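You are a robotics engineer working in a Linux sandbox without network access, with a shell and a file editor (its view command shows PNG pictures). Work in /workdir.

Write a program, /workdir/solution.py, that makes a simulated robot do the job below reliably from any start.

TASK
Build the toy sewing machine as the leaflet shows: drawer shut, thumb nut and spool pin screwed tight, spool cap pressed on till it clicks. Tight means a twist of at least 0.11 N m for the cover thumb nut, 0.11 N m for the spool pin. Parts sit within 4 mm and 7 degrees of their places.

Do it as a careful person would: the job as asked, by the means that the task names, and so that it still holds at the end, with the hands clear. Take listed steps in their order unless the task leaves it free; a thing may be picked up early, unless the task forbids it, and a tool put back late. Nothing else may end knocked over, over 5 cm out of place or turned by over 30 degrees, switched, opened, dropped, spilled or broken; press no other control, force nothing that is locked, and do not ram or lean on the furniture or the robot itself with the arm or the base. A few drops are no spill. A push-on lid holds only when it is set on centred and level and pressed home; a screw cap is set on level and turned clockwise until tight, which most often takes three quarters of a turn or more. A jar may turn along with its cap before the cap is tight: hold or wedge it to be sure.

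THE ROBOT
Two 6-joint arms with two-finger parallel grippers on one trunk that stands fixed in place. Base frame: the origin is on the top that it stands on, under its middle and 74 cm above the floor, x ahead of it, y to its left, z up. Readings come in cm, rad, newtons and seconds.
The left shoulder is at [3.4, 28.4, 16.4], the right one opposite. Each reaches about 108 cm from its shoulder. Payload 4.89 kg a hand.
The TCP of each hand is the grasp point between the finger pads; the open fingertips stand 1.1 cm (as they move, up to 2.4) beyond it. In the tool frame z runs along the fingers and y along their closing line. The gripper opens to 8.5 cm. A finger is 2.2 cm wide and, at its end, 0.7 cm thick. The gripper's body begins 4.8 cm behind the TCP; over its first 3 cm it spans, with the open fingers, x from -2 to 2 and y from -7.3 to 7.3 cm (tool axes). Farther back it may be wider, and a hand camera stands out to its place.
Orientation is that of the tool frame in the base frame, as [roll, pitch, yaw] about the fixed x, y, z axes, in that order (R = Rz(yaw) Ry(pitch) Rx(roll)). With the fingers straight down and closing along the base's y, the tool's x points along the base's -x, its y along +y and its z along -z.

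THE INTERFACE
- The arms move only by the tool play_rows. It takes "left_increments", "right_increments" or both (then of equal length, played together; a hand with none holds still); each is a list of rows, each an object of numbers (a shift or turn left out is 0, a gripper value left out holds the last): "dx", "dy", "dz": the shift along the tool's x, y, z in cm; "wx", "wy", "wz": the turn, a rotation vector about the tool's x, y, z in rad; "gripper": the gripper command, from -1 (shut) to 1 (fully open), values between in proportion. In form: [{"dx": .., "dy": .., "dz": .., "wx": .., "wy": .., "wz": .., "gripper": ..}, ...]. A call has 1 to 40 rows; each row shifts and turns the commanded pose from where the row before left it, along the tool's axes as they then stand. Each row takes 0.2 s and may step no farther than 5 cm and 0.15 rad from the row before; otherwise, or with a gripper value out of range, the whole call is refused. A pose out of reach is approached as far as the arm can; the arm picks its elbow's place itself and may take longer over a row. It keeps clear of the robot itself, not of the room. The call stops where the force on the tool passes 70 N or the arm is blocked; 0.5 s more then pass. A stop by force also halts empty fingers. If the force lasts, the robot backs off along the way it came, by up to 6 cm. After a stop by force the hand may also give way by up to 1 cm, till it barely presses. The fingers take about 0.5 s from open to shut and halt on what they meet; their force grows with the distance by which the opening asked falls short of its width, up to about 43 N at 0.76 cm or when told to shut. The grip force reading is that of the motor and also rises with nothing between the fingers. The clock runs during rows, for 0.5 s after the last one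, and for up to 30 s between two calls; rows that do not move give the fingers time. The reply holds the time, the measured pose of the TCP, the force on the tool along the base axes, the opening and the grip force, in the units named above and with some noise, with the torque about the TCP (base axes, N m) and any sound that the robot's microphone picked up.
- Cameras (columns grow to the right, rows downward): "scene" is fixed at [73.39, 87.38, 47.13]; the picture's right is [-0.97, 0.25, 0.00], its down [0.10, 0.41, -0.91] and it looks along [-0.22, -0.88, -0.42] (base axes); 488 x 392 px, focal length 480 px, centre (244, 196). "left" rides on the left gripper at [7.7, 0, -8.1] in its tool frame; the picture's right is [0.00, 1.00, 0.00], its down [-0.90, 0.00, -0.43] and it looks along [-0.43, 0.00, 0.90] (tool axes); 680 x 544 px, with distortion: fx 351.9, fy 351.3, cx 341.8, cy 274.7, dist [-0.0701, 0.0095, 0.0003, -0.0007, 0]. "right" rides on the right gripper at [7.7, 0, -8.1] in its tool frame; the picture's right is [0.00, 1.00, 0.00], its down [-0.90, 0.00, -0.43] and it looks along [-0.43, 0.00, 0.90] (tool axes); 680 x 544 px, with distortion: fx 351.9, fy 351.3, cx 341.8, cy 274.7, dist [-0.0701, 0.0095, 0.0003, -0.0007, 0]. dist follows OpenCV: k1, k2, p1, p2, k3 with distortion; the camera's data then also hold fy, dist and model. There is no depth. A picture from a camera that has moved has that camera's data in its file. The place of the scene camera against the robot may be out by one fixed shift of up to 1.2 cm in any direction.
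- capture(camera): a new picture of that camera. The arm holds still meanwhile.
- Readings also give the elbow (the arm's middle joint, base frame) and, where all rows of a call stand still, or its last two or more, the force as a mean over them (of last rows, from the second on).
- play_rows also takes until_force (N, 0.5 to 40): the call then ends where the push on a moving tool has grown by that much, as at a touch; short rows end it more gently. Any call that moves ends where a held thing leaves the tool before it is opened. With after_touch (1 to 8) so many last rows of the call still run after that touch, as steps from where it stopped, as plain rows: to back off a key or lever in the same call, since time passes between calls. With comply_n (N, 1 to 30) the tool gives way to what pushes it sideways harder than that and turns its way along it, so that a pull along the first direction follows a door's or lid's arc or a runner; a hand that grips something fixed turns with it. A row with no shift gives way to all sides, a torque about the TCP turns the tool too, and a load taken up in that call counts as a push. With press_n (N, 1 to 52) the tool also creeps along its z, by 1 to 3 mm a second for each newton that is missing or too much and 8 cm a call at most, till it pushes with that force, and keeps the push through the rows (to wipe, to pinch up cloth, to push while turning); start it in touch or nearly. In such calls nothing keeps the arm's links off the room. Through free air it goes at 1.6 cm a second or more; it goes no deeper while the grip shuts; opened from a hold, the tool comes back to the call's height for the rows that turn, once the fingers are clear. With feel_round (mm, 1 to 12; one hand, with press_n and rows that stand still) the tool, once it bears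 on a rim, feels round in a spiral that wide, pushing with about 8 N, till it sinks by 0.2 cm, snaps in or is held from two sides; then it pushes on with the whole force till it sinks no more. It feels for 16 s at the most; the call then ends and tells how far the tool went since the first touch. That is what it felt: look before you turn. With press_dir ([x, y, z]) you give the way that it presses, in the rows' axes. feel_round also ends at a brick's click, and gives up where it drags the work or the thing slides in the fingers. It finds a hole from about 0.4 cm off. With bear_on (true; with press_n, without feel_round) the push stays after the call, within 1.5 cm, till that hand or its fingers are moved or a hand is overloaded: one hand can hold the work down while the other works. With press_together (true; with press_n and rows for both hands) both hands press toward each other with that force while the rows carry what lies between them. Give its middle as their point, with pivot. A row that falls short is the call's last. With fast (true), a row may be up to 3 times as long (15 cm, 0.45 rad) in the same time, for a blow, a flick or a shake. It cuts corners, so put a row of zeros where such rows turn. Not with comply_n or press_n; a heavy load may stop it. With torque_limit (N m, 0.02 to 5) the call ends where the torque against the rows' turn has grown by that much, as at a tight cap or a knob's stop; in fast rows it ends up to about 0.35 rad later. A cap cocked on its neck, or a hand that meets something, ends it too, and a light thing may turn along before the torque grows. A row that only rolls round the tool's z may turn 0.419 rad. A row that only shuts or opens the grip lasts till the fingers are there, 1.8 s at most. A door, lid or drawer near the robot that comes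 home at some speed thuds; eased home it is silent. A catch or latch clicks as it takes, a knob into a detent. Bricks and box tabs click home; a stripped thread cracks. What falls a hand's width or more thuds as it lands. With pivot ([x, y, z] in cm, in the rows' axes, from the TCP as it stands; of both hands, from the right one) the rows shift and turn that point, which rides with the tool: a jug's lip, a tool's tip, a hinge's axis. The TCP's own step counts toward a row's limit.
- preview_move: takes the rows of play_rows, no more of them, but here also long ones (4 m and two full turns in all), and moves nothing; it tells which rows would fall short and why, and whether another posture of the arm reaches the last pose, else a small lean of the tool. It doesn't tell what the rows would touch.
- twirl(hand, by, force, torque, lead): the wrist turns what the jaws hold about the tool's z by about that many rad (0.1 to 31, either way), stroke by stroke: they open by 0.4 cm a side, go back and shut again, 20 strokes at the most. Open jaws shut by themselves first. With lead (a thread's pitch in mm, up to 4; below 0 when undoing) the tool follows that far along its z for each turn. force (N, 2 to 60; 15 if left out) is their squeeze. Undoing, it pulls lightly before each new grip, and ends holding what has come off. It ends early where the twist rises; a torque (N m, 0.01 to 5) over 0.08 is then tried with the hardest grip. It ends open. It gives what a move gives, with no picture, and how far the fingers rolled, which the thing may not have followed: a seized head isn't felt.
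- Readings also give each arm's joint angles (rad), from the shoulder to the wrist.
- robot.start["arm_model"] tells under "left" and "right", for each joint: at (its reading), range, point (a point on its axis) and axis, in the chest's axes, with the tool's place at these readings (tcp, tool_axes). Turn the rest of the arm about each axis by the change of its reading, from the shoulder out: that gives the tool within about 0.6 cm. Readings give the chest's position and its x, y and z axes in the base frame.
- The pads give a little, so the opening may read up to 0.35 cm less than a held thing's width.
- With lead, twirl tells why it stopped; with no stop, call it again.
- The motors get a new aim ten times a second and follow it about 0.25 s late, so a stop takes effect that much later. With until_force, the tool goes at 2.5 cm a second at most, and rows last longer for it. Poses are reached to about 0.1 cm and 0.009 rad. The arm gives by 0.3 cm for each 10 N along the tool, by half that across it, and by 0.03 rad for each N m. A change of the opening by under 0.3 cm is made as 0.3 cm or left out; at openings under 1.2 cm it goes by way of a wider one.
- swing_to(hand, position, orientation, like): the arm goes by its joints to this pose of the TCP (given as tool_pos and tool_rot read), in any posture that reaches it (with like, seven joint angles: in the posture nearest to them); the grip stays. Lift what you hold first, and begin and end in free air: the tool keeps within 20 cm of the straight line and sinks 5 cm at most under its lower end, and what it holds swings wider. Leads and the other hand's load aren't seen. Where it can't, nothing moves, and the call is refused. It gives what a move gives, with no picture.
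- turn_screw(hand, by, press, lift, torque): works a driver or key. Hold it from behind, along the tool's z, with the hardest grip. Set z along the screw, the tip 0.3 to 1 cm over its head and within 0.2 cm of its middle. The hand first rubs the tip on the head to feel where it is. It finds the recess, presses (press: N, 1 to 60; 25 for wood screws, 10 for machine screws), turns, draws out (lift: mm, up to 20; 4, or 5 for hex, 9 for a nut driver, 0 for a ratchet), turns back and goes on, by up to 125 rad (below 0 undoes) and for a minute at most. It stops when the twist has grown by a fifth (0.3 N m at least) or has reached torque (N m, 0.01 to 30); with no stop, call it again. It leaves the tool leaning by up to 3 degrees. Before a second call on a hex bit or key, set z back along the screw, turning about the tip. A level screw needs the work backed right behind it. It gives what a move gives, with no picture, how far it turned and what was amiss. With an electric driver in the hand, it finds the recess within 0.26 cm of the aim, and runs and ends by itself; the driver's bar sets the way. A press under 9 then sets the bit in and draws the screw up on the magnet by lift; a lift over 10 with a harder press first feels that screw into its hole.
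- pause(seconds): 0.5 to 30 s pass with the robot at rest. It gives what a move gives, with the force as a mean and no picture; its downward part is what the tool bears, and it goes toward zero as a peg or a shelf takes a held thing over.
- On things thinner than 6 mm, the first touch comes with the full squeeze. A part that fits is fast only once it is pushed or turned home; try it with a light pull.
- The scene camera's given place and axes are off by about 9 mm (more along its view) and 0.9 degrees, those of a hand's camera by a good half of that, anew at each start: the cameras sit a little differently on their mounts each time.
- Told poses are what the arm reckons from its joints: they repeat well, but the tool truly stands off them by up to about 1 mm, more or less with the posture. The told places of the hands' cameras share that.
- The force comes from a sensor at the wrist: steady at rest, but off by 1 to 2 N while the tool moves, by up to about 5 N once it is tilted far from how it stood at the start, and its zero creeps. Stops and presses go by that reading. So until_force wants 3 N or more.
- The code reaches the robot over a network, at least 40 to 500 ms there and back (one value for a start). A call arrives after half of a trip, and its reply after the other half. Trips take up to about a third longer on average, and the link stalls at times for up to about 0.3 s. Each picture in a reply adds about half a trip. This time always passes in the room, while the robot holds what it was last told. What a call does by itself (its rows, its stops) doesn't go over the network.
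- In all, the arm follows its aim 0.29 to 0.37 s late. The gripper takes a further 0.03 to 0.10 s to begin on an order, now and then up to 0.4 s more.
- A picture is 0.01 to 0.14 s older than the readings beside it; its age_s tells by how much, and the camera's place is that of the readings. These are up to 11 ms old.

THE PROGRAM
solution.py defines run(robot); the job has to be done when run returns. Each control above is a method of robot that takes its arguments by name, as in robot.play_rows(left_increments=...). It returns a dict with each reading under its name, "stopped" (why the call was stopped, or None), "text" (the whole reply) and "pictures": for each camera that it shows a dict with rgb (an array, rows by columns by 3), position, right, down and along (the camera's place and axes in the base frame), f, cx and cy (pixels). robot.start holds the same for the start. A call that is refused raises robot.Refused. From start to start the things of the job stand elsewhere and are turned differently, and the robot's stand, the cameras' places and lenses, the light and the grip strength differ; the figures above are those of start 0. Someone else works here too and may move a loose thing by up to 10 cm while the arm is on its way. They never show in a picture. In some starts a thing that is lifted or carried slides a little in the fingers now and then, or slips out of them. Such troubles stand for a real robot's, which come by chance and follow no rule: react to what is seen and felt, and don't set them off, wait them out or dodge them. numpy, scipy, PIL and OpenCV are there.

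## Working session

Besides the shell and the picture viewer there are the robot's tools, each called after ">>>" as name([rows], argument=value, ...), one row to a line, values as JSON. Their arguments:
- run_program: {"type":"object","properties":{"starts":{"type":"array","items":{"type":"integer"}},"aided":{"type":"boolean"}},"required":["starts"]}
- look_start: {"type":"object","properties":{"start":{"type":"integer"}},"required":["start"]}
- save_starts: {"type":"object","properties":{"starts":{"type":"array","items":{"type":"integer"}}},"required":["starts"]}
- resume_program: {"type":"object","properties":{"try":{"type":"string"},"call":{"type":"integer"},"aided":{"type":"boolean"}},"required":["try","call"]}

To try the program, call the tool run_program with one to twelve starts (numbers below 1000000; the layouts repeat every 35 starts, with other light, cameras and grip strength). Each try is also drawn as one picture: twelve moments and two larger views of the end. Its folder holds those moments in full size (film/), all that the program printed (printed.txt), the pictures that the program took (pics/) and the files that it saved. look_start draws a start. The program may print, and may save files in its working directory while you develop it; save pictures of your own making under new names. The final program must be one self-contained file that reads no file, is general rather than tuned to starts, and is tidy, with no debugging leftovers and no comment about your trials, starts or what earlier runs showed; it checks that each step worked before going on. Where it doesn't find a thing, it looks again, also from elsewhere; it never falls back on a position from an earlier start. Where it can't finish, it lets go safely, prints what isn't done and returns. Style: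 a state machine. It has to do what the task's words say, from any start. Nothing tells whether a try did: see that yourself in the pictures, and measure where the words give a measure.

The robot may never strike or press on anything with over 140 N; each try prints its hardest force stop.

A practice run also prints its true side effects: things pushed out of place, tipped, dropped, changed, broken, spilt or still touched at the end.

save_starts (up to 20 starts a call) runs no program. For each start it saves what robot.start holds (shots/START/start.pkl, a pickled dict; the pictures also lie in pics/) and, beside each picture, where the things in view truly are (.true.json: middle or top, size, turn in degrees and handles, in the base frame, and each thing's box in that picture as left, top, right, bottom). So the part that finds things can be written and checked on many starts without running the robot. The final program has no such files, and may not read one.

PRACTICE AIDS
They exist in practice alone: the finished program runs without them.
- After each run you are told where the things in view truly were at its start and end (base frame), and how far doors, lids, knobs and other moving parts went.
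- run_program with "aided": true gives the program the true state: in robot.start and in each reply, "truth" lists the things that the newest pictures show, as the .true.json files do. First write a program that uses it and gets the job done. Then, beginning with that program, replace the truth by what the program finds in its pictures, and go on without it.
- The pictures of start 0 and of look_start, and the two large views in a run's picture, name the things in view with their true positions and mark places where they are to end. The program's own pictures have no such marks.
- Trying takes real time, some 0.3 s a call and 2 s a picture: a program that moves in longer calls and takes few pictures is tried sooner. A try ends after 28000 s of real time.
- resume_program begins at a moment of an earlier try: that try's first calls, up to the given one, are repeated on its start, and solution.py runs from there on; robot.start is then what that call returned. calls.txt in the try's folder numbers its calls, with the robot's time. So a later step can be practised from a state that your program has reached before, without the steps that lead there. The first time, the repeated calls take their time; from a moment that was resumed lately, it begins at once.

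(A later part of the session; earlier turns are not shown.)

>>> run_program(starts=[1,2,4,6,7,8,9,10,11,12,13,14], aided=true)

```text
start 1: the program ran to its end; ended at 41 s after 31 calls; force stops 0; side effects: none; picture: runs/009_start1/film.png
truly, at the start (base frame, cm): toy drawer middle [55.3, -47.1, 2.0], turned -85.0 degrees; toy bobbin middle [63.2, -2.8, 1.6], turned -59.0 degrees; toy needle plate middle [59.5, -30.0, 2.2], turned 90.0 degrees; toy thimble middle [44.1, 24.9, 2.1], turned 176.0 degrees; toy pincushion middle [60.8, 27.4, 2.5], turned -82.0 degrees; toy pillar middle [38.4, 11.4, 4.9], turned -12.0 degrees; tension knob middle [57.4, 21.5, 4.0], turned 90.0 degrees; toy arm middle [28.6, -42.9, 3.4], turned 147.0 degrees; handwheel shaft middle [52.0, -34.9, 4.1], turned 90.0 degrees; top cover middle [45.5, -38.0, 1.7], turned 90.0 degrees; needle bar middle [39.0, 17.4, 6.0], turned 90.0 degrees; presser bar middle [39.0, 22.6, 6.7], turned 90.0 degrees; toy spool middle [55.3, 9.8, 3.2], turned -127.0 degrees; cover thumb nut middle [50.4, 26.7, 1.7], turned 82.0 degrees; spool pin middle [58.4, 1.0, 2.2], turned -157.0 degrees; spool cap middle [56.8, -20.5, 1.7], turned 110.0 degrees
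truly, at the end (base frame, cm): toy drawer middle [55.3, -47.1, 2.0], turned -85.0 degrees; toy bobbin middle [63.2, -2.8, 1.6], turned -59.0 degrees; toy needle plate middle [59.5, -30.0, 2.2], turned 90.0 degrees; toy thimble middle [44.1, 24.9, 2.1], turned 176.0 degrees; toy pincushion middle [60.8, 27.4, 2.5], turned -82.0 degrees; toy pillar middle [38.4, 11.4, 4.9], turned -12.0 degrees; tension knob middle [57.4, 21.5, 4.0], turned 90.0 degrees; toy arm middle [28.6, -42.9, 3.4], turned 147.0 degrees; handwheel shaft middle [52.0, -34.9, 4.1], turned 90.0 degrees; top cover middle [45.5, -38.0, 1.7], turned 90.0 degrees; needle bar middle [39.0, 17.4, 6.0], turned 90.0 degrees; presser bar middle [39.0, 22.6, 6.7], turned 90.0 degrees; toy spool middle [55.3, 9.8, 3.2], turned -127.0 degrees; cover thumb nut middle [50.4, 26.7, 1.7], turned 82.0 degrees; spool pin middle [58.4, 1.0, 2.2], turned -157.0 degrees; spool cap middle [56.8, -20.5, 1.7], turned 110.0 degrees
calls 32 cpu 1

start 2: the program ran to its end; ended at 57 s after 31 calls; force stops 0; side effects: none; picture: runs/009_start2/film.png
truly, at the start (base frame, cm): toy drawer middle [62.0, -32.2, 2.0], turned 10.0 degrees; toy bobbin middle [35.6, 15.7, 1.6], turned -27.0 degrees; toy needle plate middle [59.5, -15.0, 2.2], turned 90.0 degrees; toy thimble middle [61.0, 19.1, 2.1], turned -113.0 degrees; toy pincushion middle [54.3, 21.0, 2.5], turned -64.0 degrees; toy pillar middle [35.3, 22.6, 4.9], turned 67.0 degrees; tension knob middle [57.4, 36.5, 4.0], turned 90.0 degrees; toy arm middle [38.5, -20.6, 4.6], turned 90.0 degrees; handwheel shaft middle [52.0, -19.9, 4.1], turned 90.0 degrees; top cover middle [45.5, -23.0, 1.7], turned 90.0 degrees; needle bar middle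 [39.0, 32.4, 6.0], turned 90.0 degrees; presser bar middle [39.0, 37.6, 6.7], turned 90.0 degrees; toy spool middle [31.3, 32.4, 1.5], turned -89.0 degrees; cover thumb nut middle [43.2, 30.7, 1.7], turned 148.0 degrees; spool pin middle [44.9, 38.8, 2.2], turned 104.0 degrees; spool cap middle [59.4, 12.3, 1.7], turned -159.0 degrees
truly, at the end (base frame, cm): toy drawer middle [62.0, -32.2, 2.0], turned 10.0 degrees; toy bobbin middle [35.6, 15.7, 1.6], turned -27.0 degrees; toy needle plate middle [59.5, -15.0, 2.2], turned 90.0 degrees; toy thimble middle [61.0, 19.1, 2.1], turned -113.0 degrees; toy pincushion middle [54.3, 21.0, 2.5], turned -64.0 degrees; toy pillar middle [35.3, 22.6, 4.9], turned 67.0 degrees; tension knob middle [57.4, 36.5, 4.0], turned 90.0 degrees; toy arm middle [38.5, -20.6, 4.6], turned 90.0 degrees; handwheel shaft middle [52.0, -19.9, 4.1], turned 90.0 degrees; top cover middle [45.5, -23.0, 1.7], turned 90.0 degrees; needle bar middle [39.0, 32.4, 6.0], turned 90.0 degrees; presser bar middle [39.0, 37.6, 6.7], turned 90.0 degrees; toy spool middle [31.3, 32.4, 1.5], turned -89.0 degrees; cover thumb nut middle [43.2, 30.7, 1.7], turned 148.0 degrees; spool pin middle [44.9, 38.8, 2.2], turned 104.0 degrees; spool cap middle [59.4, 12.3, 1.7], turned -159.0 degrees
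calls 32 cpu 1

start 4: the program ran to its end; ended at 50 s after 31 calls; force stops 0; side effects: none; picture: runs/009_start4/film.png
truly, at the start (base frame, cm): toy drawer middle [61.4, -32.7, 2.0], turned 106.0 degrees; toy bobbin middle [37.6, 22.0, 1.6], turned -88.0 degrees; toy needle plate middle [59.5, -15.0, 2.2], turned 90.0 degrees; toy thimble middle [47.1, 20.4, 2.1], turned 103.0 degrees; toy pincushion middle [35.7, 13.0, 2.5], turned -66.0 degrees; toy pillar middle [53.0, 21.1, 4.9], turned -151.0 degrees; tension knob middle [57.4, 36.5, 4.0], turned 90.0 degrees; toy arm middle [32.2, -26.8, 3.2], turned -63.0 degrees; handwheel shaft middle [52.0, -19.9, 4.1], turned 90.0 degrees; top cover middle [44.1, -21.1, 1.7], turned 96.0 degrees; needle bar middle [39.0, 32.4, 6.0], turned 90.0 degrees; presser bar middle [39.0, 37.6, 6.7], turned 90.0 degrees; toy spool middle [67.0, 34.4, 1.5], turned -92.0 degrees; cover thumb nut middle [34.8, 4.4, 1.7], turned 45.0 degrees; spool pin middle [65.0, 19.5, 1.2], turned 26.0 degrees; spool cap middle [60.1, 9.6, 1.7], turned -141.0 degrees
truly, at the end (base frame, cm): toy drawer middle [61.4, -32.7, 2.0], turned 106.0 degrees; toy bobbin middle [37.6, 22.0, 1.6], turned -88.0 degrees; toy needle plate middle [59.5, -15.0, 2.2], turned 90.0 degrees; toy thimble middle [47.1, 20.4, 2.1], turned 103.0 degrees; toy pincushion middle [35.7, 13.0, 2.5], turned -66.0 degrees; toy pillar middle [53.0, 21.1, 4.9], turned -151.0 degrees; tension knob middle [57.4, 36.5, 4.0], turned 90.0 degrees; toy arm middle [32.2, -26.8, 3.2], turned -63.0 degrees; handwheel shaft middle [52.0, -19.9, 4.1], turned 90.0 degrees; top cover middle [44.1, -21.1, 1.7], turned 96.0 degrees; needle bar middle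 [39.0, 32.4, 6.0], turned 90.0 degrees; presser bar middle [39.0, 37.6, 6.7], turned 90.0 degrees; toy spool middle [67.0, 34.4, 1.5], turned -92.0 degrees; cover thumb nut middle [34.8, 4.4, 1.7], turned 45.0 degrees; spool pin middle [65.0, 19.5, 1.2], turned 26.0 degrees; spool cap middle [60.1, 9.6, 1.7], turned -141.0 degrees
calls 32 cpu 1

start 6: the program ran to its end; ended at 45 s after 31 calls; force stops 0; side effects: none; picture: runs/009_start6/film.png
truly, at the start (base frame, cm): toy drawer middle [57.2, -31.5, 2.0], turned -101.0 degrees; toy bobbin middle [54.1, 40.9, 1.6], turned 145.0 degrees; toy needle plate middle [59.5, -15.0, 2.2], turned 90.0 degrees; toy thimble middle [65.0, 35.5, 0.9], turned 83.0 degrees; toy pincushion middle [51.8, 34.9, 2.5], turned 48.0 degrees; toy pillar middle [39.5, 23.0, 4.9], turned 90.0 degrees; tension knob middle [57.4, 36.5, 4.0], turned 90.0 degrees; toy arm middle [35.6, -19.9, 4.6], turned 90.0 degrees; handwheel shaft middle [62.5, -1.6, 2.7], turned -90.0 degrees; top cover middle [45.5, -23.0, 1.7], turned 90.0 degrees; needle bar middle [39.0, 32.4, 6.0], turned 90.0 degrees; presser bar middle [39.0, 37.6, 6.7], turned 90.0 degrees; toy spool middle [41.0, 42.9, 3.2], turned -49.0 degrees; cover thumb nut middle [59.6, 29.7, 1.7], turned 114.0 degrees; spool pin middle [52.3, 26.2, 2.2], turned -173.0 degrees; spool cap middle [54.5, -0.5, 1.7], turned 128.0 degrees
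truly, at the end (base frame, cm): toy drawer middle [57.2, -31.5, 2.0], turned -101.0 degrees; toy bobbin middle [54.1, 40.9, 1.6], turned 145.0 degrees; toy needle plate middle [59.5, -15.0, 2.2], turned 90.0 degrees; toy thimble middle [65.0, 35.5, 0.9], turned 83.0 degrees; toy pincushion middle [51.8, 34.9, 2.5], turned 48.0 degrees; toy pillar middle [39.5, 23.0, 4.9], turned 90.0 degrees; tension knob middle [57.4, 36.5, 4.0], turned 90.0 degrees; toy arm middle [35.6, -19.9, 4.6], turned 90.0 degrees; handwheel shaft middle [62.5, -1.6, 2.7], turned -90.0 degrees; top cover middle [45.5, -23.0, 1.7], turned 90.0 degrees; needle bar middle [39.0, 32.4, 6.0], turned 90.0 degrees; presser bar middle [39.0, 37.6, 6.7], turned 90.0 degrees; toy spool middle [41.0, 42.9, 3.2], turned -49.0 degrees; cover thumb nut middle [59.6, 29.7, 1.7], turned 114.0 degrees; spool pin middle [52.3, 26.2, 2.2], turned -173.0 degrees; spool cap middle [54.5, -0.5, 1.7], turned 128.0 degrees
calls 32 cpu 1

start 7: the program ran to its end; ended at 42 s after 31 calls; force stops 0; side effects: none; picture: runs/009_start7/film.png
truly, at the start (base frame, cm): toy drawer middle [59.4, -28.8, 2.0], turned -155.0 degrees; toy bobbin middle [57.1, 18.0, 1.6], turned 170.0 degrees; toy needle plate middle [59.5, -15.0, 2.2], turned 90.0 degrees; toy thimble middle [58.0, 32.6, 2.1], turned 69.0 degrees; toy pincushion middle [59.7, 42.9, 2.5], turned 82.0 degrees; toy pillar middle [49.2, 30.8, 4.9], turned 127.0 degrees; tension knob middle [57.4, 36.5, 4.0], turned 90.0 degrees; toy arm middle [38.3, -23.3, 4.6], turned 69.0 degrees; handwheel shaft middle [65.0, -2.2, 2.2], turned -149.0 degrees; top cover middle [48.2, -22.5, 1.7], turned -91.0 degrees; needle bar middle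 [39.0, 32.4, 6.0], turned 90.0 degrees; presser bar middle [39.0, 37.6, 6.7], turned 90.0 degrees; toy spool middle [36.1, 9.9, 3.2], turned -173.0 degrees; cover thumb nut middle [63.0, 6.8, 1.7], turned 135.0 degrees; spool pin middle [63.9, 32.9, 2.2], turned -126.0 degrees; spool cap middle [55.0, 6.4, 1.7], turned 153.0 degrees
truly, at the end (base frame, cm): toy drawer middle [59.4, -28.8, 2.0], turned -155.0 degrees; toy bobbin middle [57.1, 18.0, 1.6], turned 170.0 degrees; toy needle plate middle [59.5, -15.0, 2.2], turned 90.0 degrees; toy thimble middle [58.0, 32.6, 2.1], turned 69.0 degrees; toy pincushion middle [59.7, 42.9, 2.5], turned 82.0 degrees; toy pillar middle [49.2, 30.8, 4.9], turned 127.0 degrees; tension knob middle [57.4, 36.5, 4.0], turned 90.0 degrees; toy arm middle [38.3, -23.3, 4.6], turned 69.0 degrees; handwheel shaft middle [65.0, -2.2, 2.2], turned -149.0 degrees; top cover middle [48.2, -22.5, 1.7], turned -91.0 degrees; needle bar middle [39.0, 32.4, 6.0], turned 90.0 degrees; presser bar middle [39.0, 37.6, 6.7], turned 90.0 degrees; toy spool middle [36.1, 9.9, 3.2], turned -173.0 degrees; cover thumb nut middle [63.0, 6.8, 1.7], turned 135.0 degrees; spool pin middle [63.9, 32.9, 2.2], turned -126.0 degrees; spool cap middle [55.0, 6.4, 1.7], turned 153.0 degrees
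calls 32 cpu 1

start 8: the program ran to its end; ended at 44 s after 31 calls; force stops 0; side effects: none; picture: runs/009_start8/film.png
truly, at the start (base frame, cm): toy drawer middle [55.4, -39.1, 1.7], turned -78.0 degrees; toy bobbin middle [56.7, 15.9, 1.6], turned 156.0 degrees; toy needle plate middle [59.5, -20.0, 2.2], turned 90.0 degrees; toy thimble middle [43.0, 27.9, 2.1], turned 143.0 degrees; toy pincushion middle [53.6, 37.1, 2.5], turned 118.0 degrees; toy pillar middle [46.5, 15.8, 4.9], turned 122.0 degrees; tension knob middle [57.4, 31.5, 4.0], turned 90.0 degrees; toy arm middle [29.8, -36.0, 3.5], turned -166.0 degrees; handwheel shaft middle [52.0, -24.9, 4.1], turned 90.0 degrees; top cover middle [45.5, -28.0, 1.7], turned 90.0 degrees; needle bar middle [39.0, 27.4, 6.0], turned 90.0 degrees; presser bar middle [39.0, 32.6, 6.7], turned 90.0 degrees; toy spool middle [31.4, 33.4, 1.5], turned -88.0 degrees; cover thumb nut middle [34.9, 1.1, 1.7], turned 25.0 degrees; spool pin middle [61.1, 20.1, 2.2], turned 119.0 degrees; spool cap middle [57.1, -9.0, 1.7], turned -16.0 degrees
truly, at the end (base frame, cm): toy drawer middle [55.4, -39.1, 1.7], turned -78.0 degrees; toy bobbin middle [56.7, 15.9, 1.6], turned 156.0 degrees; toy needle plate middle [59.5, -20.0, 2.2], turned 90.0 degrees; toy thimble middle [43.0, 27.9, 2.1], turned 143.0 degrees; toy pincushion middle [53.6, 37.1, 2.5], turned 118.0 degrees; toy pillar middle [46.5, 15.8, 4.9], turned 122.0 degrees; tension knob middle [57.4, 31.5, 4.0], turned 90.0 degrees; toy arm middle [29.8, -36.0, 3.5], turned -166.0 degrees; handwheel shaft middle [52.0, -24.9, 4.1], turned 90.0 degrees; top cover middle [45.5, -28.0, 1.7], turned 90.0 degrees; needle bar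 middle [39.0, 27.4, 6.0], turned 90.0 degrees; presser bar middle [39.0, 32.6, 6.7], turned 90.0 degrees; toy spool middle [31.4, 33.4, 1.5], turned -88.0 degrees; cover thumb nut middle [34.9, 1.1, 1.7], turned 25.0 degrees; spool pin middle [61.1, 20.1, 2.2], turned 119.0 degrees; spool cap middle [57.1, -9.0, 1.7], turned -16.0 degrees
calls 32 cpu 1

start 9: the program ran to its end; ended at 47 s after 31 calls; force stops 0; side effects: none; picture: runs/009_start9/film.png
truly, at the start (base frame, cm): toy drawer middle [63.2, -33.8, 1.8], turned -125.0 degrees; toy bobbin middle [55.4, 30.8, 1.6], turned -132.0 degrees; toy needle plate middle [59.5, -15.0, 2.2], turned 90.0 degrees; toy thimble middle [63.0, 27.4, 2.1], turned -143.0 degrees; toy pincushion middle [54.8, -7.6, 2.5], turned -16.0 degrees; toy pillar middle [63.4, 8.6, 4.9], turned -31.0 degrees; tension knob middle [57.4, 36.5, 4.0], turned 90.0 degrees; toy arm middle [38.5, -20.6, 4.6], turned 90.0 degrees; handwheel shaft middle [52.0, -19.9, 4.1], turned 90.0 degrees; top cover middle [45.5, -23.0, 1.7], turned 90.0 degrees; needle bar middle [39.0, 32.4, 6.0], turned 90.0 degrees; presser bar middle [39.0, 37.6, 6.7], turned 90.0 degrees; toy spool middle [35.8, 16.2, 3.2], turned -121.0 degrees; cover thumb nut middle [49.8, 23.4, 1.7], turned 101.0 degrees; spool pin middle [54.6, 16.8, 2.2], turned -29.0 degrees; spool cap middle [54.7, 8.6, 1.7], turned 103.0 degrees
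truly, at the end (base frame, cm): toy drawer middle [63.2, -33.8, 1.8], turned -125.0 degrees; toy bobbin middle [55.4, 30.8, 1.6], turned -132.0 degrees; toy needle plate middle [59.5, -15.0, 2.2], turned 90.0 degrees; toy thimble middle [63.0, 27.4, 2.1], turned -143.0 degrees; toy pincushion middle [54.8, -7.6, 2.5], turned -16.0 degrees; toy pillar middle [63.4, 8.6, 4.9], turned -31.0 degrees; tension knob middle [57.4, 36.5, 4.0], turned 90.0 degrees; toy arm middle [38.5, -20.6, 4.6], turned 90.0 degrees; handwheel shaft middle [52.0, -19.9, 4.1], turned 90.0 degrees; top cover middle [45.5, -23.0, 1.7], turned 90.0 degrees; needle bar middle [39.0, 32.4, 6.0], turned 90.0 degrees; presser bar middle [39.0, 37.6, 6.7], turned 90.0 degrees; toy spool middle [35.8, 16.2, 3.2], turned -121.0 degrees; cover thumb nut middle [49.8, 23.4, 1.7], turned 101.0 degrees; spool pin middle [54.6, 16.8, 2.2], turned -29.0 degrees; spool cap middle [54.7, 8.6, 1.7], turned 103.0 degrees
calls 32 cpu 1

start 10: the program ran to its end; ended at 41 s after 31 calls; force stops 0; side effects: none; picture: runs/009_start10/film.png
truly, at the start (base frame, cm): toy drawer middle [62.8, -28.9, 2.0], turned -116.0 degrees; toy bobbin middle [61.9, 27.9, 1.6], turned -105.0 degrees; toy needle plate middle [59.5, -20.0, 2.2], turned 90.0 degrees; toy thimble middle [31.8, 33.3, 1.0], turned -92.0 degrees; toy pincushion middle [43.7, 36.0, 2.5], turned -160.0 degrees; toy pillar middle [39.5, 18.0, 4.9], turned 90.0 degrees; tension knob middle [57.4, 31.5, 4.0], turned 90.0 degrees; toy arm middle [38.5, -25.6, 4.6], turned 90.0 degrees; handwheel shaft middle [52.0, -24.9, 4.1], turned 90.0 degrees; top cover middle [45.5, -28.0, 1.7], turned 90.0 degrees; needle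 bar middle [39.0, 27.4, 6.0], turned 90.0 degrees; presser bar middle [39.0, 32.6, 6.7], turned 90.0 degrees; toy spool middle [45.4, 16.7, 3.2], turned -87.0 degrees; cover thumb nut middle [54.9, 12.6, 1.7], turned 87.0 degrees; spool pin middle [53.5, 20.2, 2.2], turned 120.0 degrees; spool cap middle [62.3, 2.6, 1.7], turned -10.0 degrees
truly, at the end (base frame, cm): toy drawer middle [62.8, -28.9, 2.0], turned -116.0 degrees; toy bobbin middle [61.9, 27.9, 1.6], turned -105.0 degrees; toy needle plate middle [59.5, -20.0, 2.2], turned 90.0 degrees; toy thimble middle [31.8, 33.3, 1.0], turned -92.0 degrees; toy pincushion middle [43.7, 36.0, 2.5], turned -160.0 degrees; toy pillar middle [39.5, 18.0, 4.9], turned 90.0 degrees; tension knob middle [57.4, 31.5, 4.0], turned 90.0 degrees; toy arm middle [38.5, -25.6, 4.6], turned 90.0 degrees; handwheel shaft middle [52.0, -24.9, 4.1], turned 90.0 degrees; top cover middle [45.5, -28.0, 1.7], turned 90.0 degrees; needle bar middle [39.0, 27.4, 6.0], turned 90.0 degrees; presser bar middle [39.0, 32.6, 6.7], turned 90.0 degrees; toy spool middle [45.4, 16.7, 3.2], turned -87.0 degrees; cover thumb nut middle [54.9, 12.6, 1.7], turned 87.0 degrees; spool pin middle [53.5, 20.2, 2.2], turned 120.0 degrees; spool cap middle [62.3, 2.6, 1.7], turned -10.0 degrees
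calls 32 cpu 1

start 11: the program ran to its end; ended at 47 s after 31 calls; force stops 0; side effects: none; picture: runs/009_start11/film.png
truly, at the start (base frame, cm): toy drawer middle [63.0, -43.8, 2.0], turned -11.0 degrees; toy bobbin middle [63.3, 9.6, 1.6], turned -116.0 degrees; toy needle plate middle [59.5, -30.0, 2.2], turned 90.0 degrees; toy thimble middle [44.3, 14.0, 2.1], turned 49.0 degrees; toy pincushion middle [64.9, 27.1, 2.0], turned 77.0 degrees; toy pillar middle [43.4, -25.1, 4.9], turned -13.0 degrees; tension knob middle [57.4, 21.5, 4.0], turned 90.0 degrees; toy arm middle [28.3, -36.6, 3.4], turned 175.0 degrees; handwheel shaft middle [52.0, -34.9, 4.1], turned 90.0 degrees; top cover middle [45.5, -38.0, 1.7], turned 90.0 degrees; needle bar middle [39.0, 17.4, 6.0], turned 90.0 degrees; presser bar middle [39.0, 22.6, 6.7], turned 90.0 degrees; toy spool middle [67.1, 1.0, 1.5], turned 90.0 degrees; cover thumb nut middle [57.5, 5.2, 1.7], turned 109.0 degrees; spool pin middle [40.9, 28.8, 2.2], turned -163.0 degrees; spool cap middle [60.5, -11.0, 1.7], turned -49.0 degrees
truly, at the end (base frame, cm): toy drawer middle [63.0, -43.8, 2.0], turned -11.0 degrees; toy bobbin middle [63.3, 9.6, 1.6], turned -116.0 degrees; toy needle plate middle [59.5, -30.0, 2.2], turned 90.0 degrees; toy thimble middle [44.3, 14.0, 2.1], turned 49.0 degrees; toy pincushion middle [64.9, 27.1, 2.0], turned 77.0 degrees; toy pillar middle [43.4, -25.1, 4.9], turned -13.0 degrees; tension knob middle [57.4, 21.5, 4.0], turned 90.0 degrees; toy arm middle [28.3, -36.6, 3.4], turned 175.0 degrees; handwheel shaft middle [52.0, -34.9, 4.1], turned 90.0 degrees; top cover middle [45.5, -38.0, 1.7], turned 90.0 degrees; needle bar middle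 [39.0, 17.4, 6.0], turned 90.0 degrees; presser bar middle [39.0, 22.6, 6.7], turned 90.0 degrees; toy spool middle [67.1, 1.0, 1.5], turned 90.0 degrees; cover thumb nut middle [57.5, 5.2, 1.7], turned 109.0 degrees; spool pin middle [40.9, 28.8, 2.2], turned -163.0 degrees; spool cap middle [60.5, -11.0, 1.7], turned -49.0 degrees
calls 32 cpu 1

start 12: the program ran to its end; ended at 46 s after 31 calls; force stops 0; side effects: none; picture: runs/009_start12/film.png
truly, at the start (base frame, cm): toy drawer middle [57.1, -39.3, 1.7], turned -44.0 degrees; toy bobbin middle [33.4, 24.5, 1.0], turned 91.0 degrees; toy needle plate middle [59.5, -20.0, 2.2], turned 90.0 degrees; toy thimble middle [66.6, -2.4, 0.9], turned 87.0 degrees; toy pincushion middle [54.7, 15.8, 2.5], turned -26.0 degrees; toy pillar middle [50.2, 29.2, 4.9], turned -57.0 degrees; tension knob middle [57.4, 31.5, 4.0], turned 90.0 degrees; toy arm middle [38.0, -29.5, 4.6], turned 87.0 degrees; handwheel shaft middle [52.0, -24.9, 4.1], turned 90.0 degrees; top cover middle [45.5, -28.0, 1.7], turned 90.0 degrees; needle bar middle [39.0, 27.4, 6.0], turned 90.0 degrees; presser bar middle [39.0, 32.6, 6.7], turned 90.0 degrees; toy spool middle [56.6, -12.6, 3.2], turned -44.0 degrees; cover thumb nut middle [42.8, 34.2, 1.7], turned 167.0 degrees; spool pin middle [63.3, 36.1, 2.2], turned -101.0 degrees; spool cap middle [59.5, 7.1, 1.7], turned 78.0 degrees
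truly, at the end (base frame, cm): toy drawer middle [57.1, -39.3, 1.7], turned -44.0 degrees; toy bobbin middle [33.4, 24.5, 1.0], turned 91.0 degrees; toy needle plate middle [59.5, -20.0, 2.2], turned 90.0 degrees; toy thimble middle [66.6, -2.4, 0.9], turned 87.0 degrees; toy pincushion middle [54.7, 15.8, 2.5], turned -26.0 degrees; toy pillar middle [50.2, 29.2, 4.9], turned -57.0 degrees; tension knob middle [57.4, 31.5, 4.0], turned 90.0 degrees; toy arm middle [38.0, -29.5, 4.6], turned 87.0 degrees; handwheel shaft middle [52.0, -24.9, 4.1], turned 90.0 degrees; top cover middle [45.5, -28.0, 1.7], turned 90.0 degrees; needle bar middle [39.0, 27.4, 6.0], turned 90.0 degrees; presser bar middle [39.0, 32.6, 6.7], turned 90.0 degrees; toy spool middle [56.6, -12.6, 3.2], turned -44.0 degrees; cover thumb nut middle [42.8, 34.2, 1.7], turned 167.0 degrees; spool pin middle [63.3, 36.1, 2.2], turned -101.0 degrees; spool cap middle [59.5, 7.1, 1.7], turned 78.0 degrees
calls 32 cpu 1

start 13: the program ran to its end; ended at 45 s after 31 calls; force stops 0; side effects: none; picture: runs/009_start13/film.png
truly, at the start (base frame, cm): toy drawer middle [56.5, -36.0, 2.0], turned -84.0 degrees; toy bobbin middle [47.2, 38.7, 1.2], turned -104.0 degrees; toy needle plate middle [59.5, -20.0, 2.2], turned 90.0 degrees; toy thimble middle [53.1, 25.7, 2.1], turned -65.0 degrees; toy pincushion middle [53.4, 21.0, 2.5], turned 4.0 degrees; toy pillar middle [38.9, 21.8, 4.9], turned -99.0 degrees; tension knob middle [57.4, 31.5, 4.0], turned 90.0 degrees; toy arm middle [38.5, -25.6, 4.6], turned 90.0 degrees; handwheel shaft middle [64.9, -1.8, 2.2], turned -169.0 degrees; top cover middle [45.5, -28.0, 1.7], turned 90.0 degrees; needle bar middle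 [39.0, 27.4, 6.0], turned 90.0 degrees; presser bar middle [39.0, 32.6, 6.7], turned 90.0 degrees; toy spool middle [67.2, 7.3, 1.5], turned 77.0 degrees; cover thumb nut middle [35.4, 33.7, 1.7], turned 80.0 degrees; spool pin middle [60.0, 15.6, 2.3], turned 53.0 degrees; spool cap middle [57.2, 5.5, 1.7], turned 135.0 degrees
truly, at the end (base frame, cm): toy drawer middle [56.5, -36.0, 2.0], turned -84.0 degrees; toy bobbin middle [47.2, 38.7, 1.2], turned -104.0 degrees; toy needle plate middle [59.5, -20.0, 2.2], turned 90.0 degrees; toy thimble middle [53.1, 25.7, 2.1], turned -65.0 degrees; toy pincushion middle [53.4, 21.0, 2.5], turned 4.0 degrees; toy pillar middle [38.9, 21.8, 4.9], turned -99.0 degrees; tension knob middle [57.4, 31.5, 4.0], turned 90.0 degrees; toy arm middle [38.5, -25.6, 4.6], turned 90.0 degrees; handwheel shaft middle [64.9, -1.8, 2.2], turned -169.0 degrees; top cover middle [45.5, -28.0, 1.7], turned 90.0 degrees; needle bar middle [39.0, 27.4, 6.0], turned 90.0 degrees; presser bar middle [39.0, 32.6, 6.7], turned 90.0 degrees; toy spool middle [67.2, 7.3, 1.5], turned 77.0 degrees; cover thumb nut middle [35.4, 33.7, 1.7], turned 80.0 degrees; spool pin middle [60.0, 15.6, 2.3], turned 53.0 degrees; spool cap middle [57.2, 5.5, 1.7], turned 135.0 degrees
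calls 32 cpu 1

start 14: the program ran to its end; ended at 45 s after 31 calls; force stops 0; side effects: none; picture: runs/009_start14/film.png
truly, at the start (base frame, cm): toy drawer middle [56.4, -32.8, 2.0], turned -95.0 degrees; toy bobbin middle [56.9, 41.8, 1.6], turned -146.0 degrees; toy needle plate middle [59.5, -15.0, 2.2], turned 90.0 degrees; toy thimble middle [51.1, 18.9, 2.1], turned -89.0 degrees; toy pincushion middle [46.6, 26.0, 2.5], turned -73.0 degrees; toy pillar middle [63.3, 26.1, 4.9], turned -18.0 degrees; tension knob middle [57.4, 36.5, 4.0], turned 90.0 degrees; toy arm middle [38.5, -20.6, 4.6], turned 90.0 degrees; handwheel shaft middle [52.0, -19.9, 4.1], turned 90.0 degrees; top cover middle [45.4, -20.4, 1.7], turned -88.0 degrees; needle bar middle [39.0, 32.4, 6.0], turned 90.0 degrees; presser bar middle [39.0, 37.6, 6.7], turned 90.0 degrees; toy spool middle [42.8, 40.8, 3.2], turned 110.0 degrees; cover thumb nut middle [47.3, 36.0, 1.7], turned -170.0 degrees; spool pin middle [64.9, 9.9, 1.3], turned -12.0 degrees; spool cap middle [59.9, 2.0, 1.7], turned -169.0 degrees
truly, at the end (base frame, cm): toy drawer middle [56.4, -32.8, 2.0], turned -95.0 degrees; toy bobbin middle [56.9, 41.8, 1.6], turned -146.0 degrees; toy needle plate middle [59.5, -15.0, 2.2], turned 90.0 degrees; toy thimble middle [51.1, 18.9, 2.1], turned -89.0 degrees; toy pincushion middle [46.6, 26.0, 2.5], turned -73.0 degrees; toy pillar middle [63.3, 26.1, 4.9], turned -18.0 degrees; tension knob middle [57.4, 36.5, 4.0], turned 90.0 degrees; toy arm middle [38.5, -20.6, 4.6], turned 90.0 degrees; handwheel shaft middle [52.0, -19.9, 4.1], turned 90.0 degrees; top cover middle [45.4, -20.4, 1.7], turned -88.0 degrees; needle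 bar middle [39.0, 32.4, 6.0], turned 90.0 degrees; presser bar middle [39.0, 37.6, 6.7], turned 90.0 degrees; toy spool middle [42.8, 40.8, 3.2], turned 110.0 degrees; cover thumb nut middle [47.3, 36.0, 1.7], turned -170.0 degrees; spool pin middle [64.9, 9.9, 1.3], turned -12.0 degrees; spool cap middle [59.9, 2.0, 1.7], turned -169.0 degrees
calls 32 cpu 1
```

>>> run_program(starts=[15,17,18,19,20,21,22,23,35], aided=true)

```text
start 15: the program ran to its end; ended at 42 s after 31 calls; force stops 0; side effects: none; picture: runs/010_start15/film.png
truly, at the start (base frame, cm): toy drawer middle [63.0, -40.9, 2.0], turned 19.0 degrees; toy bobbin middle [53.5, 26.4, 1.6], turned 138.0 degrees; toy needle plate middle [59.5, -25.0, 2.2], turned 90.0 degrees; toy thimble middle [49.3, 20.5, 2.1], turned 23.0 degrees; toy pincushion middle [43.9, 23.1, 2.5], turned -39.0 degrees; toy pillar middle [42.8, 32.1, 4.9], turned -88.0 degrees; tension knob middle [57.4, 26.5, 4.0], turned 90.0 degrees; toy arm middle [38.5, -30.6, 4.6], turned 90.0 degrees; handwheel shaft middle [52.0, -29.9, 4.1], turned 90.0 degrees; top cover middle [45.5, -33.0, 1.7], turned 90.0 degrees; needle bar middle [39.0, 22.4, 6.0], turned 90.0 degrees; presser bar middle [39.0, 27.6, 6.7], turned 90.0 degrees; toy spool middle [37.0, 9.9, 3.2], turned 174.0 degrees; cover thumb nut middle [64.3, 31.4, 1.3], turned -147.0 degrees; spool pin middle [53.3, 15.2, 2.2], turned 70.0 degrees; spool cap middle [61.4, -2.5, 1.7], turned -23.0 degrees
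truly, at the end (base frame, cm): toy drawer middle [63.0, -40.9, 2.0], turned 19.0 degrees; toy bobbin middle [53.5, 26.4, 1.6], turned 138.0 degrees; toy needle plate middle [59.5, -25.0, 2.2], turned 90.0 degrees; toy thimble middle [49.3, 20.5, 2.1], turned 23.0 degrees; toy pincushion middle [43.9, 23.1, 2.5], turned -39.0 degrees; toy pillar middle [42.8, 32.1, 4.9], turned -88.0 degrees; tension knob middle [57.4, 26.5, 4.0], turned 90.0 degrees; toy arm middle [38.5, -30.6, 4.6], turned 90.0 degrees; handwheel shaft middle [52.0, -29.9, 4.1], turned 90.0 degrees; top cover middle [45.5, -33.0, 1.7], turned 90.0 degrees; needle bar middle [39.0, 22.4, 6.0], turned 90.0 degrees; presser bar middle [39.0, 27.6, 6.7], turned 90.0 degrees; toy spool middle [37.0, 9.9, 3.2], turned 174.0 degrees; cover thumb nut middle [64.3, 31.4, 1.3], turned -147.0 degrees; spool pin middle [53.3, 15.2, 2.2], turned 70.0 degrees; spool cap middle [61.4, -2.5, 1.7], turned -23.0 degrees
calls 32 cpu 1

start 17: the program ran to its end; ended at 41 s after 31 calls; force stops 0; side effects: none; picture: runs/010_start17/film.png
truly, at the start (base frame, cm): toy drawer middle [59.3, -27.0, 2.0], turned 90.0 degrees; toy bobbin middle [56.0, 26.0, 1.6], turned -69.0 degrees; toy needle plate middle [59.5, -15.0, 2.2], turned 90.0 degrees; toy thimble middle [37.4, 25.3, 2.1], turned 123.0 degrees; toy pincushion middle [63.4, 18.7, 2.5], turned -121.0 degrees; toy pillar middle [34.7, 33.7, 4.9], turned -93.0 degrees; tension knob middle [57.4, 36.5, 4.0], turned 90.0 degrees; toy arm middle [38.5, -20.6, 4.6], turned 90.0 degrees; handwheel shaft middle [52.0, -19.9, 4.1], turned 90.0 degrees; top cover middle [45.5, -23.0, 1.7], turned 90.0 degrees; needle bar middle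 [39.0, 32.4, 6.0], turned 90.0 degrees; presser bar middle [39.0, 37.6, 6.7], turned 90.0 degrees; toy spool middle [44.5, 28.6, 3.2], turned -88.0 degrees; cover thumb nut middle [39.2, 44.1, 1.2], turned 1.0 degrees; spool pin middle [62.2, 33.1, 2.2], turned 123.0 degrees; spool cap middle [60.1, 3.8, 1.7], turned 156.0 degrees
truly, at the end (base frame, cm): toy drawer middle [59.3, -27.0, 2.0], turned 90.0 degrees; toy bobbin middle [56.0, 26.0, 1.6], turned -69.0 degrees; toy needle plate middle [59.5, -15.0, 2.2], turned 90.0 degrees; toy thimble middle [37.4, 25.3, 2.1], turned 123.0 degrees; toy pincushion middle [63.4, 18.7, 2.5], turned -121.0 degrees; toy pillar middle [34.7, 33.7, 4.9], turned -93.0 degrees; tension knob middle [57.4, 36.5, 4.0], turned 90.0 degrees; toy arm middle [38.5, -20.6, 4.6], turned 90.0 degrees; handwheel shaft middle [52.0, -19.9, 4.1], turned 90.0 degrees; top cover middle [45.5, -23.0, 1.7], turned 90.0 degrees; needle bar middle [39.0, 32.4, 6.0], turned 90.0 degrees; presser bar middle [39.0, 37.6, 6.7], turned 90.0 degrees; toy spool middle [44.5, 28.6, 3.2], turned -88.0 degrees; cover thumb nut middle [39.2, 44.1, 1.2], turned 1.0 degrees; spool pin middle [62.2, 33.1, 2.2], turned 123.0 degrees; spool cap middle [60.1, 3.8, 1.7], turned 156.0 degrees
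calls 32 cpu 1

start 18: the program ran to its end; ended at 42 s after 31 calls; force stops 0; side effects: none; picture: runs/010_start18/film.png
truly, at the start (base frame, cm): toy drawer middle [58.8, -31.4, 2.0], turned 86.0 degrees; toy bobbin middle [46.4, 42.8, 1.6], turned 24.0 degrees; toy needle plate middle [59.5, -15.0, 2.2], turned 90.0 degrees; toy thimble middle [32.7, 5.2, 0.9], turned -84.0 degrees; toy pincushion middle [36.5, 20.6, 2.5], turned -148.0 degrees; toy pillar middle [62.6, 8.8, 4.9], turned 142.0 degrees; tension knob middle [57.4, 36.5, 4.0], turned 90.0 degrees; toy arm middle [38.5, -20.6, 4.6], turned 90.0 degrees; handwheel shaft middle [52.0, -19.9, 4.1], turned 90.0 degrees; top cover middle [45.5, -23.0, 1.7], turned 90.0 degrees; needle bar middle [39.0, 32.4, 6.0], turned 90.0 degrees; presser bar middle [39.0, 37.6, 6.7], turned 90.0 degrees; toy spool middle [65.8, 42.8, 1.5], turned 99.0 degrees; cover thumb nut middle [35.4, 32.5, 1.7], turned 172.0 degrees; spool pin middle [59.7, 24.7, 2.2], turned -102.0 degrees; spool cap middle [54.8, 12.1, 1.7], turned -110.0 degrees
truly, at the end (base frame, cm): toy drawer middle [58.8, -31.4, 2.0], turned 86.0 degrees; toy bobbin middle [46.4, 42.8, 1.6], turned 24.0 degrees; toy needle plate middle [59.5, -15.0, 2.2], turned 90.0 degrees; toy thimble middle [32.7, 5.2, 0.9], turned -84.0 degrees; toy pincushion middle [36.5, 20.6, 2.5], turned -148.0 degrees; toy pillar middle [62.6, 8.8, 4.9], turned 142.0 degrees; tension knob middle [57.4, 36.5, 4.0], turned 90.0 degrees; toy arm middle [38.5, -20.6, 4.6], turned 90.0 degrees; handwheel shaft middle [52.0, -19.9, 4.1], turned 90.0 degrees; top cover middle [45.5, -23.0, 1.7], turned 90.0 degrees; needle bar middle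 [39.0, 32.4, 6.0], turned 90.0 degrees; presser bar middle [39.0, 37.6, 6.7], turned 90.0 degrees; toy spool middle [65.8, 42.8, 1.5], turned 99.0 degrees; cover thumb nut middle [35.4, 32.5, 1.7], turned 172.0 degrees; spool pin middle [59.7, 24.7, 2.2], turned -102.0 degrees; spool cap middle [54.8, 12.1, 1.7], turned -110.0 degrees
calls 32 cpu 1

start 19: the program ran to its end; ended at 42 s after 31 calls; force stops 0; side effects: none; picture: runs/010_start19/film.png
truly, at the start (base frame, cm): toy drawer middle [64.2, -19.3, 1.8], turned 11.0 degrees; toy bobbin middle [61.5, 33.9, 1.6], turned 169.0 degrees; toy needle plate middle [59.5, -10.0, 2.2], turned 90.0 degrees; toy thimble middle [34.7, 50.6, 0.9], turned -1.0 degrees; toy pincushion middle [60.7, 47.8, 2.5], turned -76.0 degrees; toy pillar middle [48.3, 39.8, 4.9], turned 145.0 degrees; tension knob middle [57.4, 41.5, 4.0], turned 90.0 degrees; toy arm middle [38.5, -15.6, 4.6], turned 90.0 degrees; handwheel shaft middle [52.0, -14.9, 4.1], turned 90.0 degrees; top cover middle [45.5, -18.0, 1.7], turned 90.0 degrees; needle bar middle [39.0, 37.4, 6.0], turned 90.0 degrees; presser bar middle [39.0, 42.6, 6.7], turned 90.0 degrees; toy spool middle [63.3, 2.2, 3.2], turned -119.0 degrees; cover thumb nut middle [62.8, 41.0, 1.7], turned -95.0 degrees; spool pin middle [34.0, 21.5, 2.2], turned 61.0 degrees; spool cap middle [58.9, 10.6, 1.7], turned 89.0 degrees
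truly, at the end (base frame, cm): toy drawer middle [64.2, -19.3, 1.8], turned 11.0 degrees; toy bobbin middle [61.5, 33.9, 1.6], turned 169.0 degrees; toy needle plate middle [59.5, -10.0, 2.2], turned 90.0 degrees; toy thimble middle [34.7, 50.6, 0.9], turned -1.0 degrees; toy pincushion middle [60.7, 47.8, 2.5], turned -76.0 degrees; toy pillar middle [48.3, 39.8, 4.9], turned 145.0 degrees; tension knob middle [57.4, 41.5, 4.0], turned 90.0 degrees; toy arm middle [38.5, -15.6, 4.6], turned 90.0 degrees; handwheel shaft middle [52.0, -14.9, 4.1], turned 90.0 degrees; top cover middle [45.5, -18.0, 1.7], turned 90.0 degrees; needle bar middle [39.0, 37.4, 6.0], turned 90.0 degrees; presser bar middle [39.0, 42.6, 6.7], turned 90.0 degrees; toy spool middle [63.3, 2.2, 3.2], turned -119.0 degrees; cover thumb nut middle [62.8, 41.0, 1.7], turned -95.0 degrees; spool pin middle [34.0, 21.5, 2.2], turned 61.0 degrees; spool cap middle [58.9, 10.6, 1.7], turned 89.0 degrees
calls 32 cpu 1

start 20: the program ran to its end; ended at 44 s after 31 calls; force stops 0; side effects: none; picture: runs/010_start20/film.png
truly, at the start (base frame, cm): toy drawer middle [60.1, -27.6, 2.0], turned -94.0 degrees; toy bobbin middle [45.9, 33.7, 1.6], turned 95.0 degrees; toy needle plate middle [59.5, -15.0, 2.2], turned 90.0 degrees; toy thimble middle [62.8, 22.8, 2.1], turned -178.0 degrees; toy pincushion middle [64.9, 11.3, 2.0], turned -20.0 degrees; toy pillar middle [37.0, 26.4, 4.9], turned 175.0 degrees; tension knob middle [57.4, 36.5, 4.0], turned 90.0 degrees; toy arm middle [38.5, -20.6, 4.6], turned 90.0 degrees; handwheel shaft middle [52.0, -19.9, 4.1], turned 90.0 degrees; top cover middle [45.5, -23.0, 1.7], turned 90.0 degrees; needle bar middle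 [39.0, 32.4, 6.0], turned 90.0 degrees; presser bar middle [39.0, 37.6, 6.7], turned 90.0 degrees; toy spool middle [52.2, 23.8, 3.2], turned 23.0 degrees; cover thumb nut middle [64.4, 40.0, 1.3], turned 47.0 degrees; spool pin middle [52.6, 43.4, 2.2], turned 56.0 degrees; spool cap middle [61.1, -3.7, 1.7], turned 6.0 degrees
truly, at the end (base frame, cm): toy drawer middle [60.1, -27.6, 2.0], turned -94.0 degrees; toy bobbin middle [45.9, 33.7, 1.6], turned 95.0 degrees; toy needle plate middle [59.5, -15.0, 2.2], turned 90.0 degrees; toy thimble middle [62.8, 22.8, 2.1], turned -178.0 degrees; toy pincushion middle [64.9, 11.3, 2.0], turned -20.0 degrees; toy pillar middle [37.0, 26.4, 4.9], turned 175.0 degrees; tension knob middle [57.4, 36.5, 4.0], turned 90.0 degrees; toy arm middle [38.5, -20.6, 4.6], turned 90.0 degrees; handwheel shaft middle [52.0, -19.9, 4.1], turned 90.0 degrees; top cover middle [45.5, -23.0, 1.7], turned 90.0 degrees; needle bar middle [39.0, 32.4, 6.0], turned 90.0 degrees; presser bar middle [39.0, 37.6, 6.7], turned 90.0 degrees; toy spool middle [52.2, 23.8, 3.2], turned 23.0 degrees; cover thumb nut middle [64.4, 40.0, 1.3], turned 47.0 degrees; spool pin middle [52.6, 43.4, 2.2], turned 56.0 degrees; spool cap middle [61.1, -3.7, 1.7], turned 6.0 degrees
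calls 32 cpu 1

start 21: the program ran to its end; ended at 46 s after 31 calls; force stops 0; side effects: none; picture: runs/010_start21/film.png
truly, at the start (base frame, cm): toy drawer middle [60.2, -23.5, 2.0], turned -154.0 degrees; toy bobbin middle [38.4, 29.5, 1.6], turned 154.0 degrees; toy needle plate middle [59.5, -10.0, 2.2], turned 90.0 degrees; toy thimble middle [61.5, 37.9, 2.1], turned -97.0 degrees; toy pincushion middle [66.1, 32.9, 1.6], turned -92.0 degrees; toy pillar middle [63.0, 14.9, 4.9], turned 118.0 degrees; tension knob middle [57.4, 41.5, 4.0], turned 90.0 degrees; toy arm middle [38.5, -15.6, 4.6], turned 90.0 degrees; handwheel shaft middle [52.0, -14.9, 4.1], turned 90.0 degrees; top cover middle [45.5, -18.0, 1.7], turned 90.0 degrees; needle bar middle [39.0, 37.4, 6.0], turned 90.0 degrees; presser bar middle [39.0, 42.6, 6.7], turned 90.0 degrees; toy spool middle [57.3, 51.2, 1.5], turned -8.0 degrees; cover thumb nut middle [42.8, 45.1, 1.7], turned -53.0 degrees; spool pin middle [39.3, 33.2, 2.2], turned -119.0 degrees; spool cap middle [60.4, 0.6, 1.7], turned -108.0 degrees
truly, at the end (base frame, cm): toy drawer middle [60.2, -23.5, 2.0], turned -154.0 degrees; toy bobbin middle [38.4, 29.5, 1.6], turned 154.0 degrees; toy needle plate middle [59.5, -10.0, 2.2], turned 90.0 degrees; toy thimble middle [61.5, 37.9, 2.1], turned -97.0 degrees; toy pincushion middle [66.1, 32.9, 1.6], turned -92.0 degrees; toy pillar middle [63.0, 14.9, 4.9], turned 118.0 degrees; tension knob middle [57.4, 41.5, 4.0], turned 90.0 degrees; toy arm middle [38.5, -15.6, 4.6], turned 90.0 degrees; handwheel shaft middle [52.0, -14.9, 4.1], turned 90.0 degrees; top cover middle [45.5, -18.0, 1.7], turned 90.0 degrees; needle bar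 middle [39.0, 37.4, 6.0], turned 90.0 degrees; presser bar middle [39.0, 42.6, 6.7], turned 90.0 degrees; toy spool middle [57.3, 51.2, 1.5], turned -8.0 degrees; cover thumb nut middle [42.8, 45.1, 1.7], turned -53.0 degrees; spool pin middle [39.3, 33.2, 2.2], turned -119.0 degrees; spool cap middle [60.4, 0.6, 1.7], turned -108.0 degrees
calls 32 cpu 1

start 22: the program ran to its end; ended at 52 s after 31 calls; force stops 0; side effects: none; picture: runs/010_start22/film.png
truly, at the start (base frame, cm): toy drawer middle [63.7, -12.2, 2.0], turned -106.0 degrees; toy bobbin middle [36.9, 32.2, 1.6], turned 169.0 degrees; toy needle plate middle [59.5, -25.0, 2.2], turned 90.0 degrees; toy thimble middle [41.2, 31.1, 2.1], turned -7.0 degrees; toy pincushion middle [60.8, 12.6, 2.5], turned 64.0 degrees; toy pillar middle [48.5, 11.3, 4.9], turned 130.0 degrees; tension knob middle [57.4, 26.5, 4.0], turned 90.0 degrees; toy arm middle [43.7, -30.0, 3.9], turned 85.0 degrees; handwheel shaft middle [61.5, -37.1, 2.2], turned -10.0 degrees; top cover middle [30.5, -37.5, 0.7], turned -96.0 degrees; needle bar middle [39.0, 22.4, 6.0], turned 90.0 degrees; presser bar middle [39.0, 27.6, 6.7], turned 90.0 degrees; toy spool middle [53.6, 21.0, 3.2], turned -6.0 degrees; cover thumb nut middle [64.5, 26.0, 1.2], turned -108.0 degrees; spool pin middle [60.5, 6.8, 2.3], turned -26.0 degrees; spool cap middle [54.6, -8.3, 1.7], turned -73.0 degrees
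truly, at the end (base frame, cm): toy drawer middle [63.7, -12.2, 2.0], turned -106.0 degrees; toy bobbin middle [36.9, 32.2, 1.6], turned 169.0 degrees; toy needle plate middle [59.5, -25.0, 2.2], turned 90.0 degrees; toy thimble middle [41.2, 31.1, 2.1], turned -7.0 degrees; toy pincushion middle [60.8, 12.6, 2.5], turned 64.0 degrees; toy pillar middle [48.5, 11.3, 4.9], turned 130.0 degrees; tension knob middle [57.4, 26.5, 4.0], turned 90.0 degrees; toy arm middle [43.7, -30.0, 3.9], turned 85.0 degrees; handwheel shaft middle [61.5, -37.1, 2.2], turned -10.0 degrees; top cover middle [30.5, -37.5, 0.7], turned -96.0 degrees; needle bar middle [39.0, 22.4, 6.0], turned 90.0 degrees; presser bar middle [39.0, 27.6, 6.7], turned 90.0 degrees; toy spool middle [53.6, 21.0, 3.2], turned -6.0 degrees; cover thumb nut middle [64.5, 26.0, 1.2], turned -108.0 degrees; spool pin middle [60.5, 6.8, 2.3], turned -26.0 degrees; spool cap middle [54.6, -8.3, 1.7], turned -73.0 degrees
calls 32 cpu 1

start 23: the program ran to its end; ended at 49 s after 31 calls; force stops 0; side effects: none; picture: runs/010_start23/film.png
truly, at the start (base frame, cm): toy drawer middle [64.1, -42.0, 1.9], turned 154.0 degrees; toy bobbin middle [38.2, 10.4, 1.6], turned -45.0 degrees; toy needle plate middle [59.5, -25.0, 2.2], turned 90.0 degrees; toy thimble middle [63.4, 10.2, 2.1], turned -36.0 degrees; toy pincushion middle [62.8, -8.7, 2.5], turned -48.0 degrees; toy pillar middle [39.2, 16.6, 4.9], turned 56.0 degrees; tension knob middle [57.4, 26.5, 4.0], turned 90.0 degrees; toy arm middle [38.5, -30.6, 4.6], turned 90.0 degrees; handwheel shaft middle [52.0, -29.9, 4.1], turned 90.0 degrees; top cover middle [45.5, -33.0, 1.7], turned 90.0 degrees; needle bar middle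 [39.0, 22.4, 6.0], turned 90.0 degrees; presser bar middle [39.0, 27.6, 6.7], turned 90.0 degrees; toy spool middle [31.7, -5.4, 1.5], turned -89.0 degrees; cover thumb nut middle [52.4, 28.1, 1.7], turned 145.0 degrees; spool pin middle [64.2, 20.2, 2.2], turned 110.0 degrees; spool cap middle [56.6, 1.7, 1.7], turned 158.0 degrees
truly, at the end (base frame, cm): toy drawer middle [64.1, -42.0, 1.9], turned 154.0 degrees; toy bobbin middle [38.2, 10.4, 1.6], turned -45.0 degrees; toy needle plate middle [59.5, -25.0, 2.2], turned 90.0 degrees; toy thimble middle [63.4, 10.2, 2.1], turned -36.0 degrees; toy pincushion middle [62.8, -8.7, 2.5], turned -48.0 degrees; toy pillar middle [39.2, 16.6, 4.9], turned 56.0 degrees; tension knob middle [57.4, 26.5, 4.0], turned 90.0 degrees; toy arm middle [38.5, -30.6, 4.6], turned 90.0 degrees; handwheel shaft middle [52.0, -29.9, 4.1], turned 90.0 degrees; top cover middle [45.5, -33.0, 1.7], turned 90.0 degrees; needle bar middle [39.0, 22.4, 6.0], turned 90.0 degrees; presser bar middle [39.0, 27.6, 6.7], turned 90.0 degrees; toy spool middle [31.7, -5.4, 1.5], turned -89.0 degrees; cover thumb nut middle [52.4, 28.1, 1.7], turned 145.0 degrees; spool pin middle [64.2, 20.2, 2.2], turned 110.0 degrees; spool cap middle [56.6, 1.7, 1.7], turned 158.0 degrees
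calls 32 cpu 1

start 35: the program ran to its end; ended at 42 s after 31 calls; force stops 0; side effects: none; picture: runs/010_start35/film.png
truly, at the start (base frame, cm): toy drawer middle [57.5, -28.5, 2.0], turned -148.0 degrees; toy bobbin middle [45.0, 43.7, 1.1], turned 23.0 degrees; toy needle plate middle [54.5, -15.0, 2.2], turned 90.0 degrees; toy thimble middle [60.4, 20.9, 0.9], turned 81.0 degrees; toy pincushion middle [57.9, 8.0, 2.5], turned -75.0 degrees; toy pillar middle [38.3, 25.5, 4.9], turned -106.0 degrees; tension knob middle [52.4, 36.5, 4.0], turned 90.0 degrees; toy arm middle [33.5, -20.6, 4.6], turned 90.0 degrees; handwheel shaft middle [47.0, -19.9, 4.1], turned 90.0 degrees; top cover middle [40.5, -23.0, 1.7], turned 90.0 degrees; needle bar middle [34.0, 32.4, 6.0], turned 90.0 degrees; presser bar middle [34.0, 37.6, 6.7], turned 90.0 degrees; toy spool middle [29.8, 1.5, 3.2], turned -108.0 degrees; cover thumb nut middle [54.4, 42.2, 1.7], turned -131.0 degrees; spool pin middle [48.9, 30.0, 2.2], turned 123.0 degrees; spool cap middle [51.7, 0.2, 1.7], turned -78.0 degrees
truly, at the end (base frame, cm): toy drawer middle [57.5, -28.5, 2.0], turned -148.0 degrees; toy bobbin middle [45.0, 43.7, 1.1], turned 23.0 degrees; toy needle plate middle [54.5, -15.0, 2.2], turned 90.0 degrees; toy thimble middle [60.4, 20.9, 0.9], turned 81.0 degrees; toy pincushion middle [57.9, 8.0, 2.5], turned -75.0 degrees; toy pillar middle [38.3, 25.5, 4.9], turned -106.0 degrees; tension knob middle [52.4, 36.5, 4.0], turned 90.0 degrees; toy arm middle [33.5, -20.6, 4.6], turned 90.0 degrees; handwheel shaft middle [47.0, -19.9, 4.1], turned 90.0 degrees; top cover middle [40.5, -23.0, 1.7], turned 90.0 degrees; needle bar middle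 [34.0, 32.4, 6.0], turned 90.0 degrees; presser bar middle [34.0, 37.6, 6.7], turned 90.0 degrees; toy spool middle [29.8, 1.5, 3.2], turned -108.0 degrees; cover thumb nut middle [54.4, 42.2, 1.7], turned -131.0 degrees; spool pin middle [48.9, 30.0, 2.2], turned 123.0 degrees; spool cap middle [51.7, 0.2, 1.7], turned -78.0 degrees
calls 32 cpu 1
```

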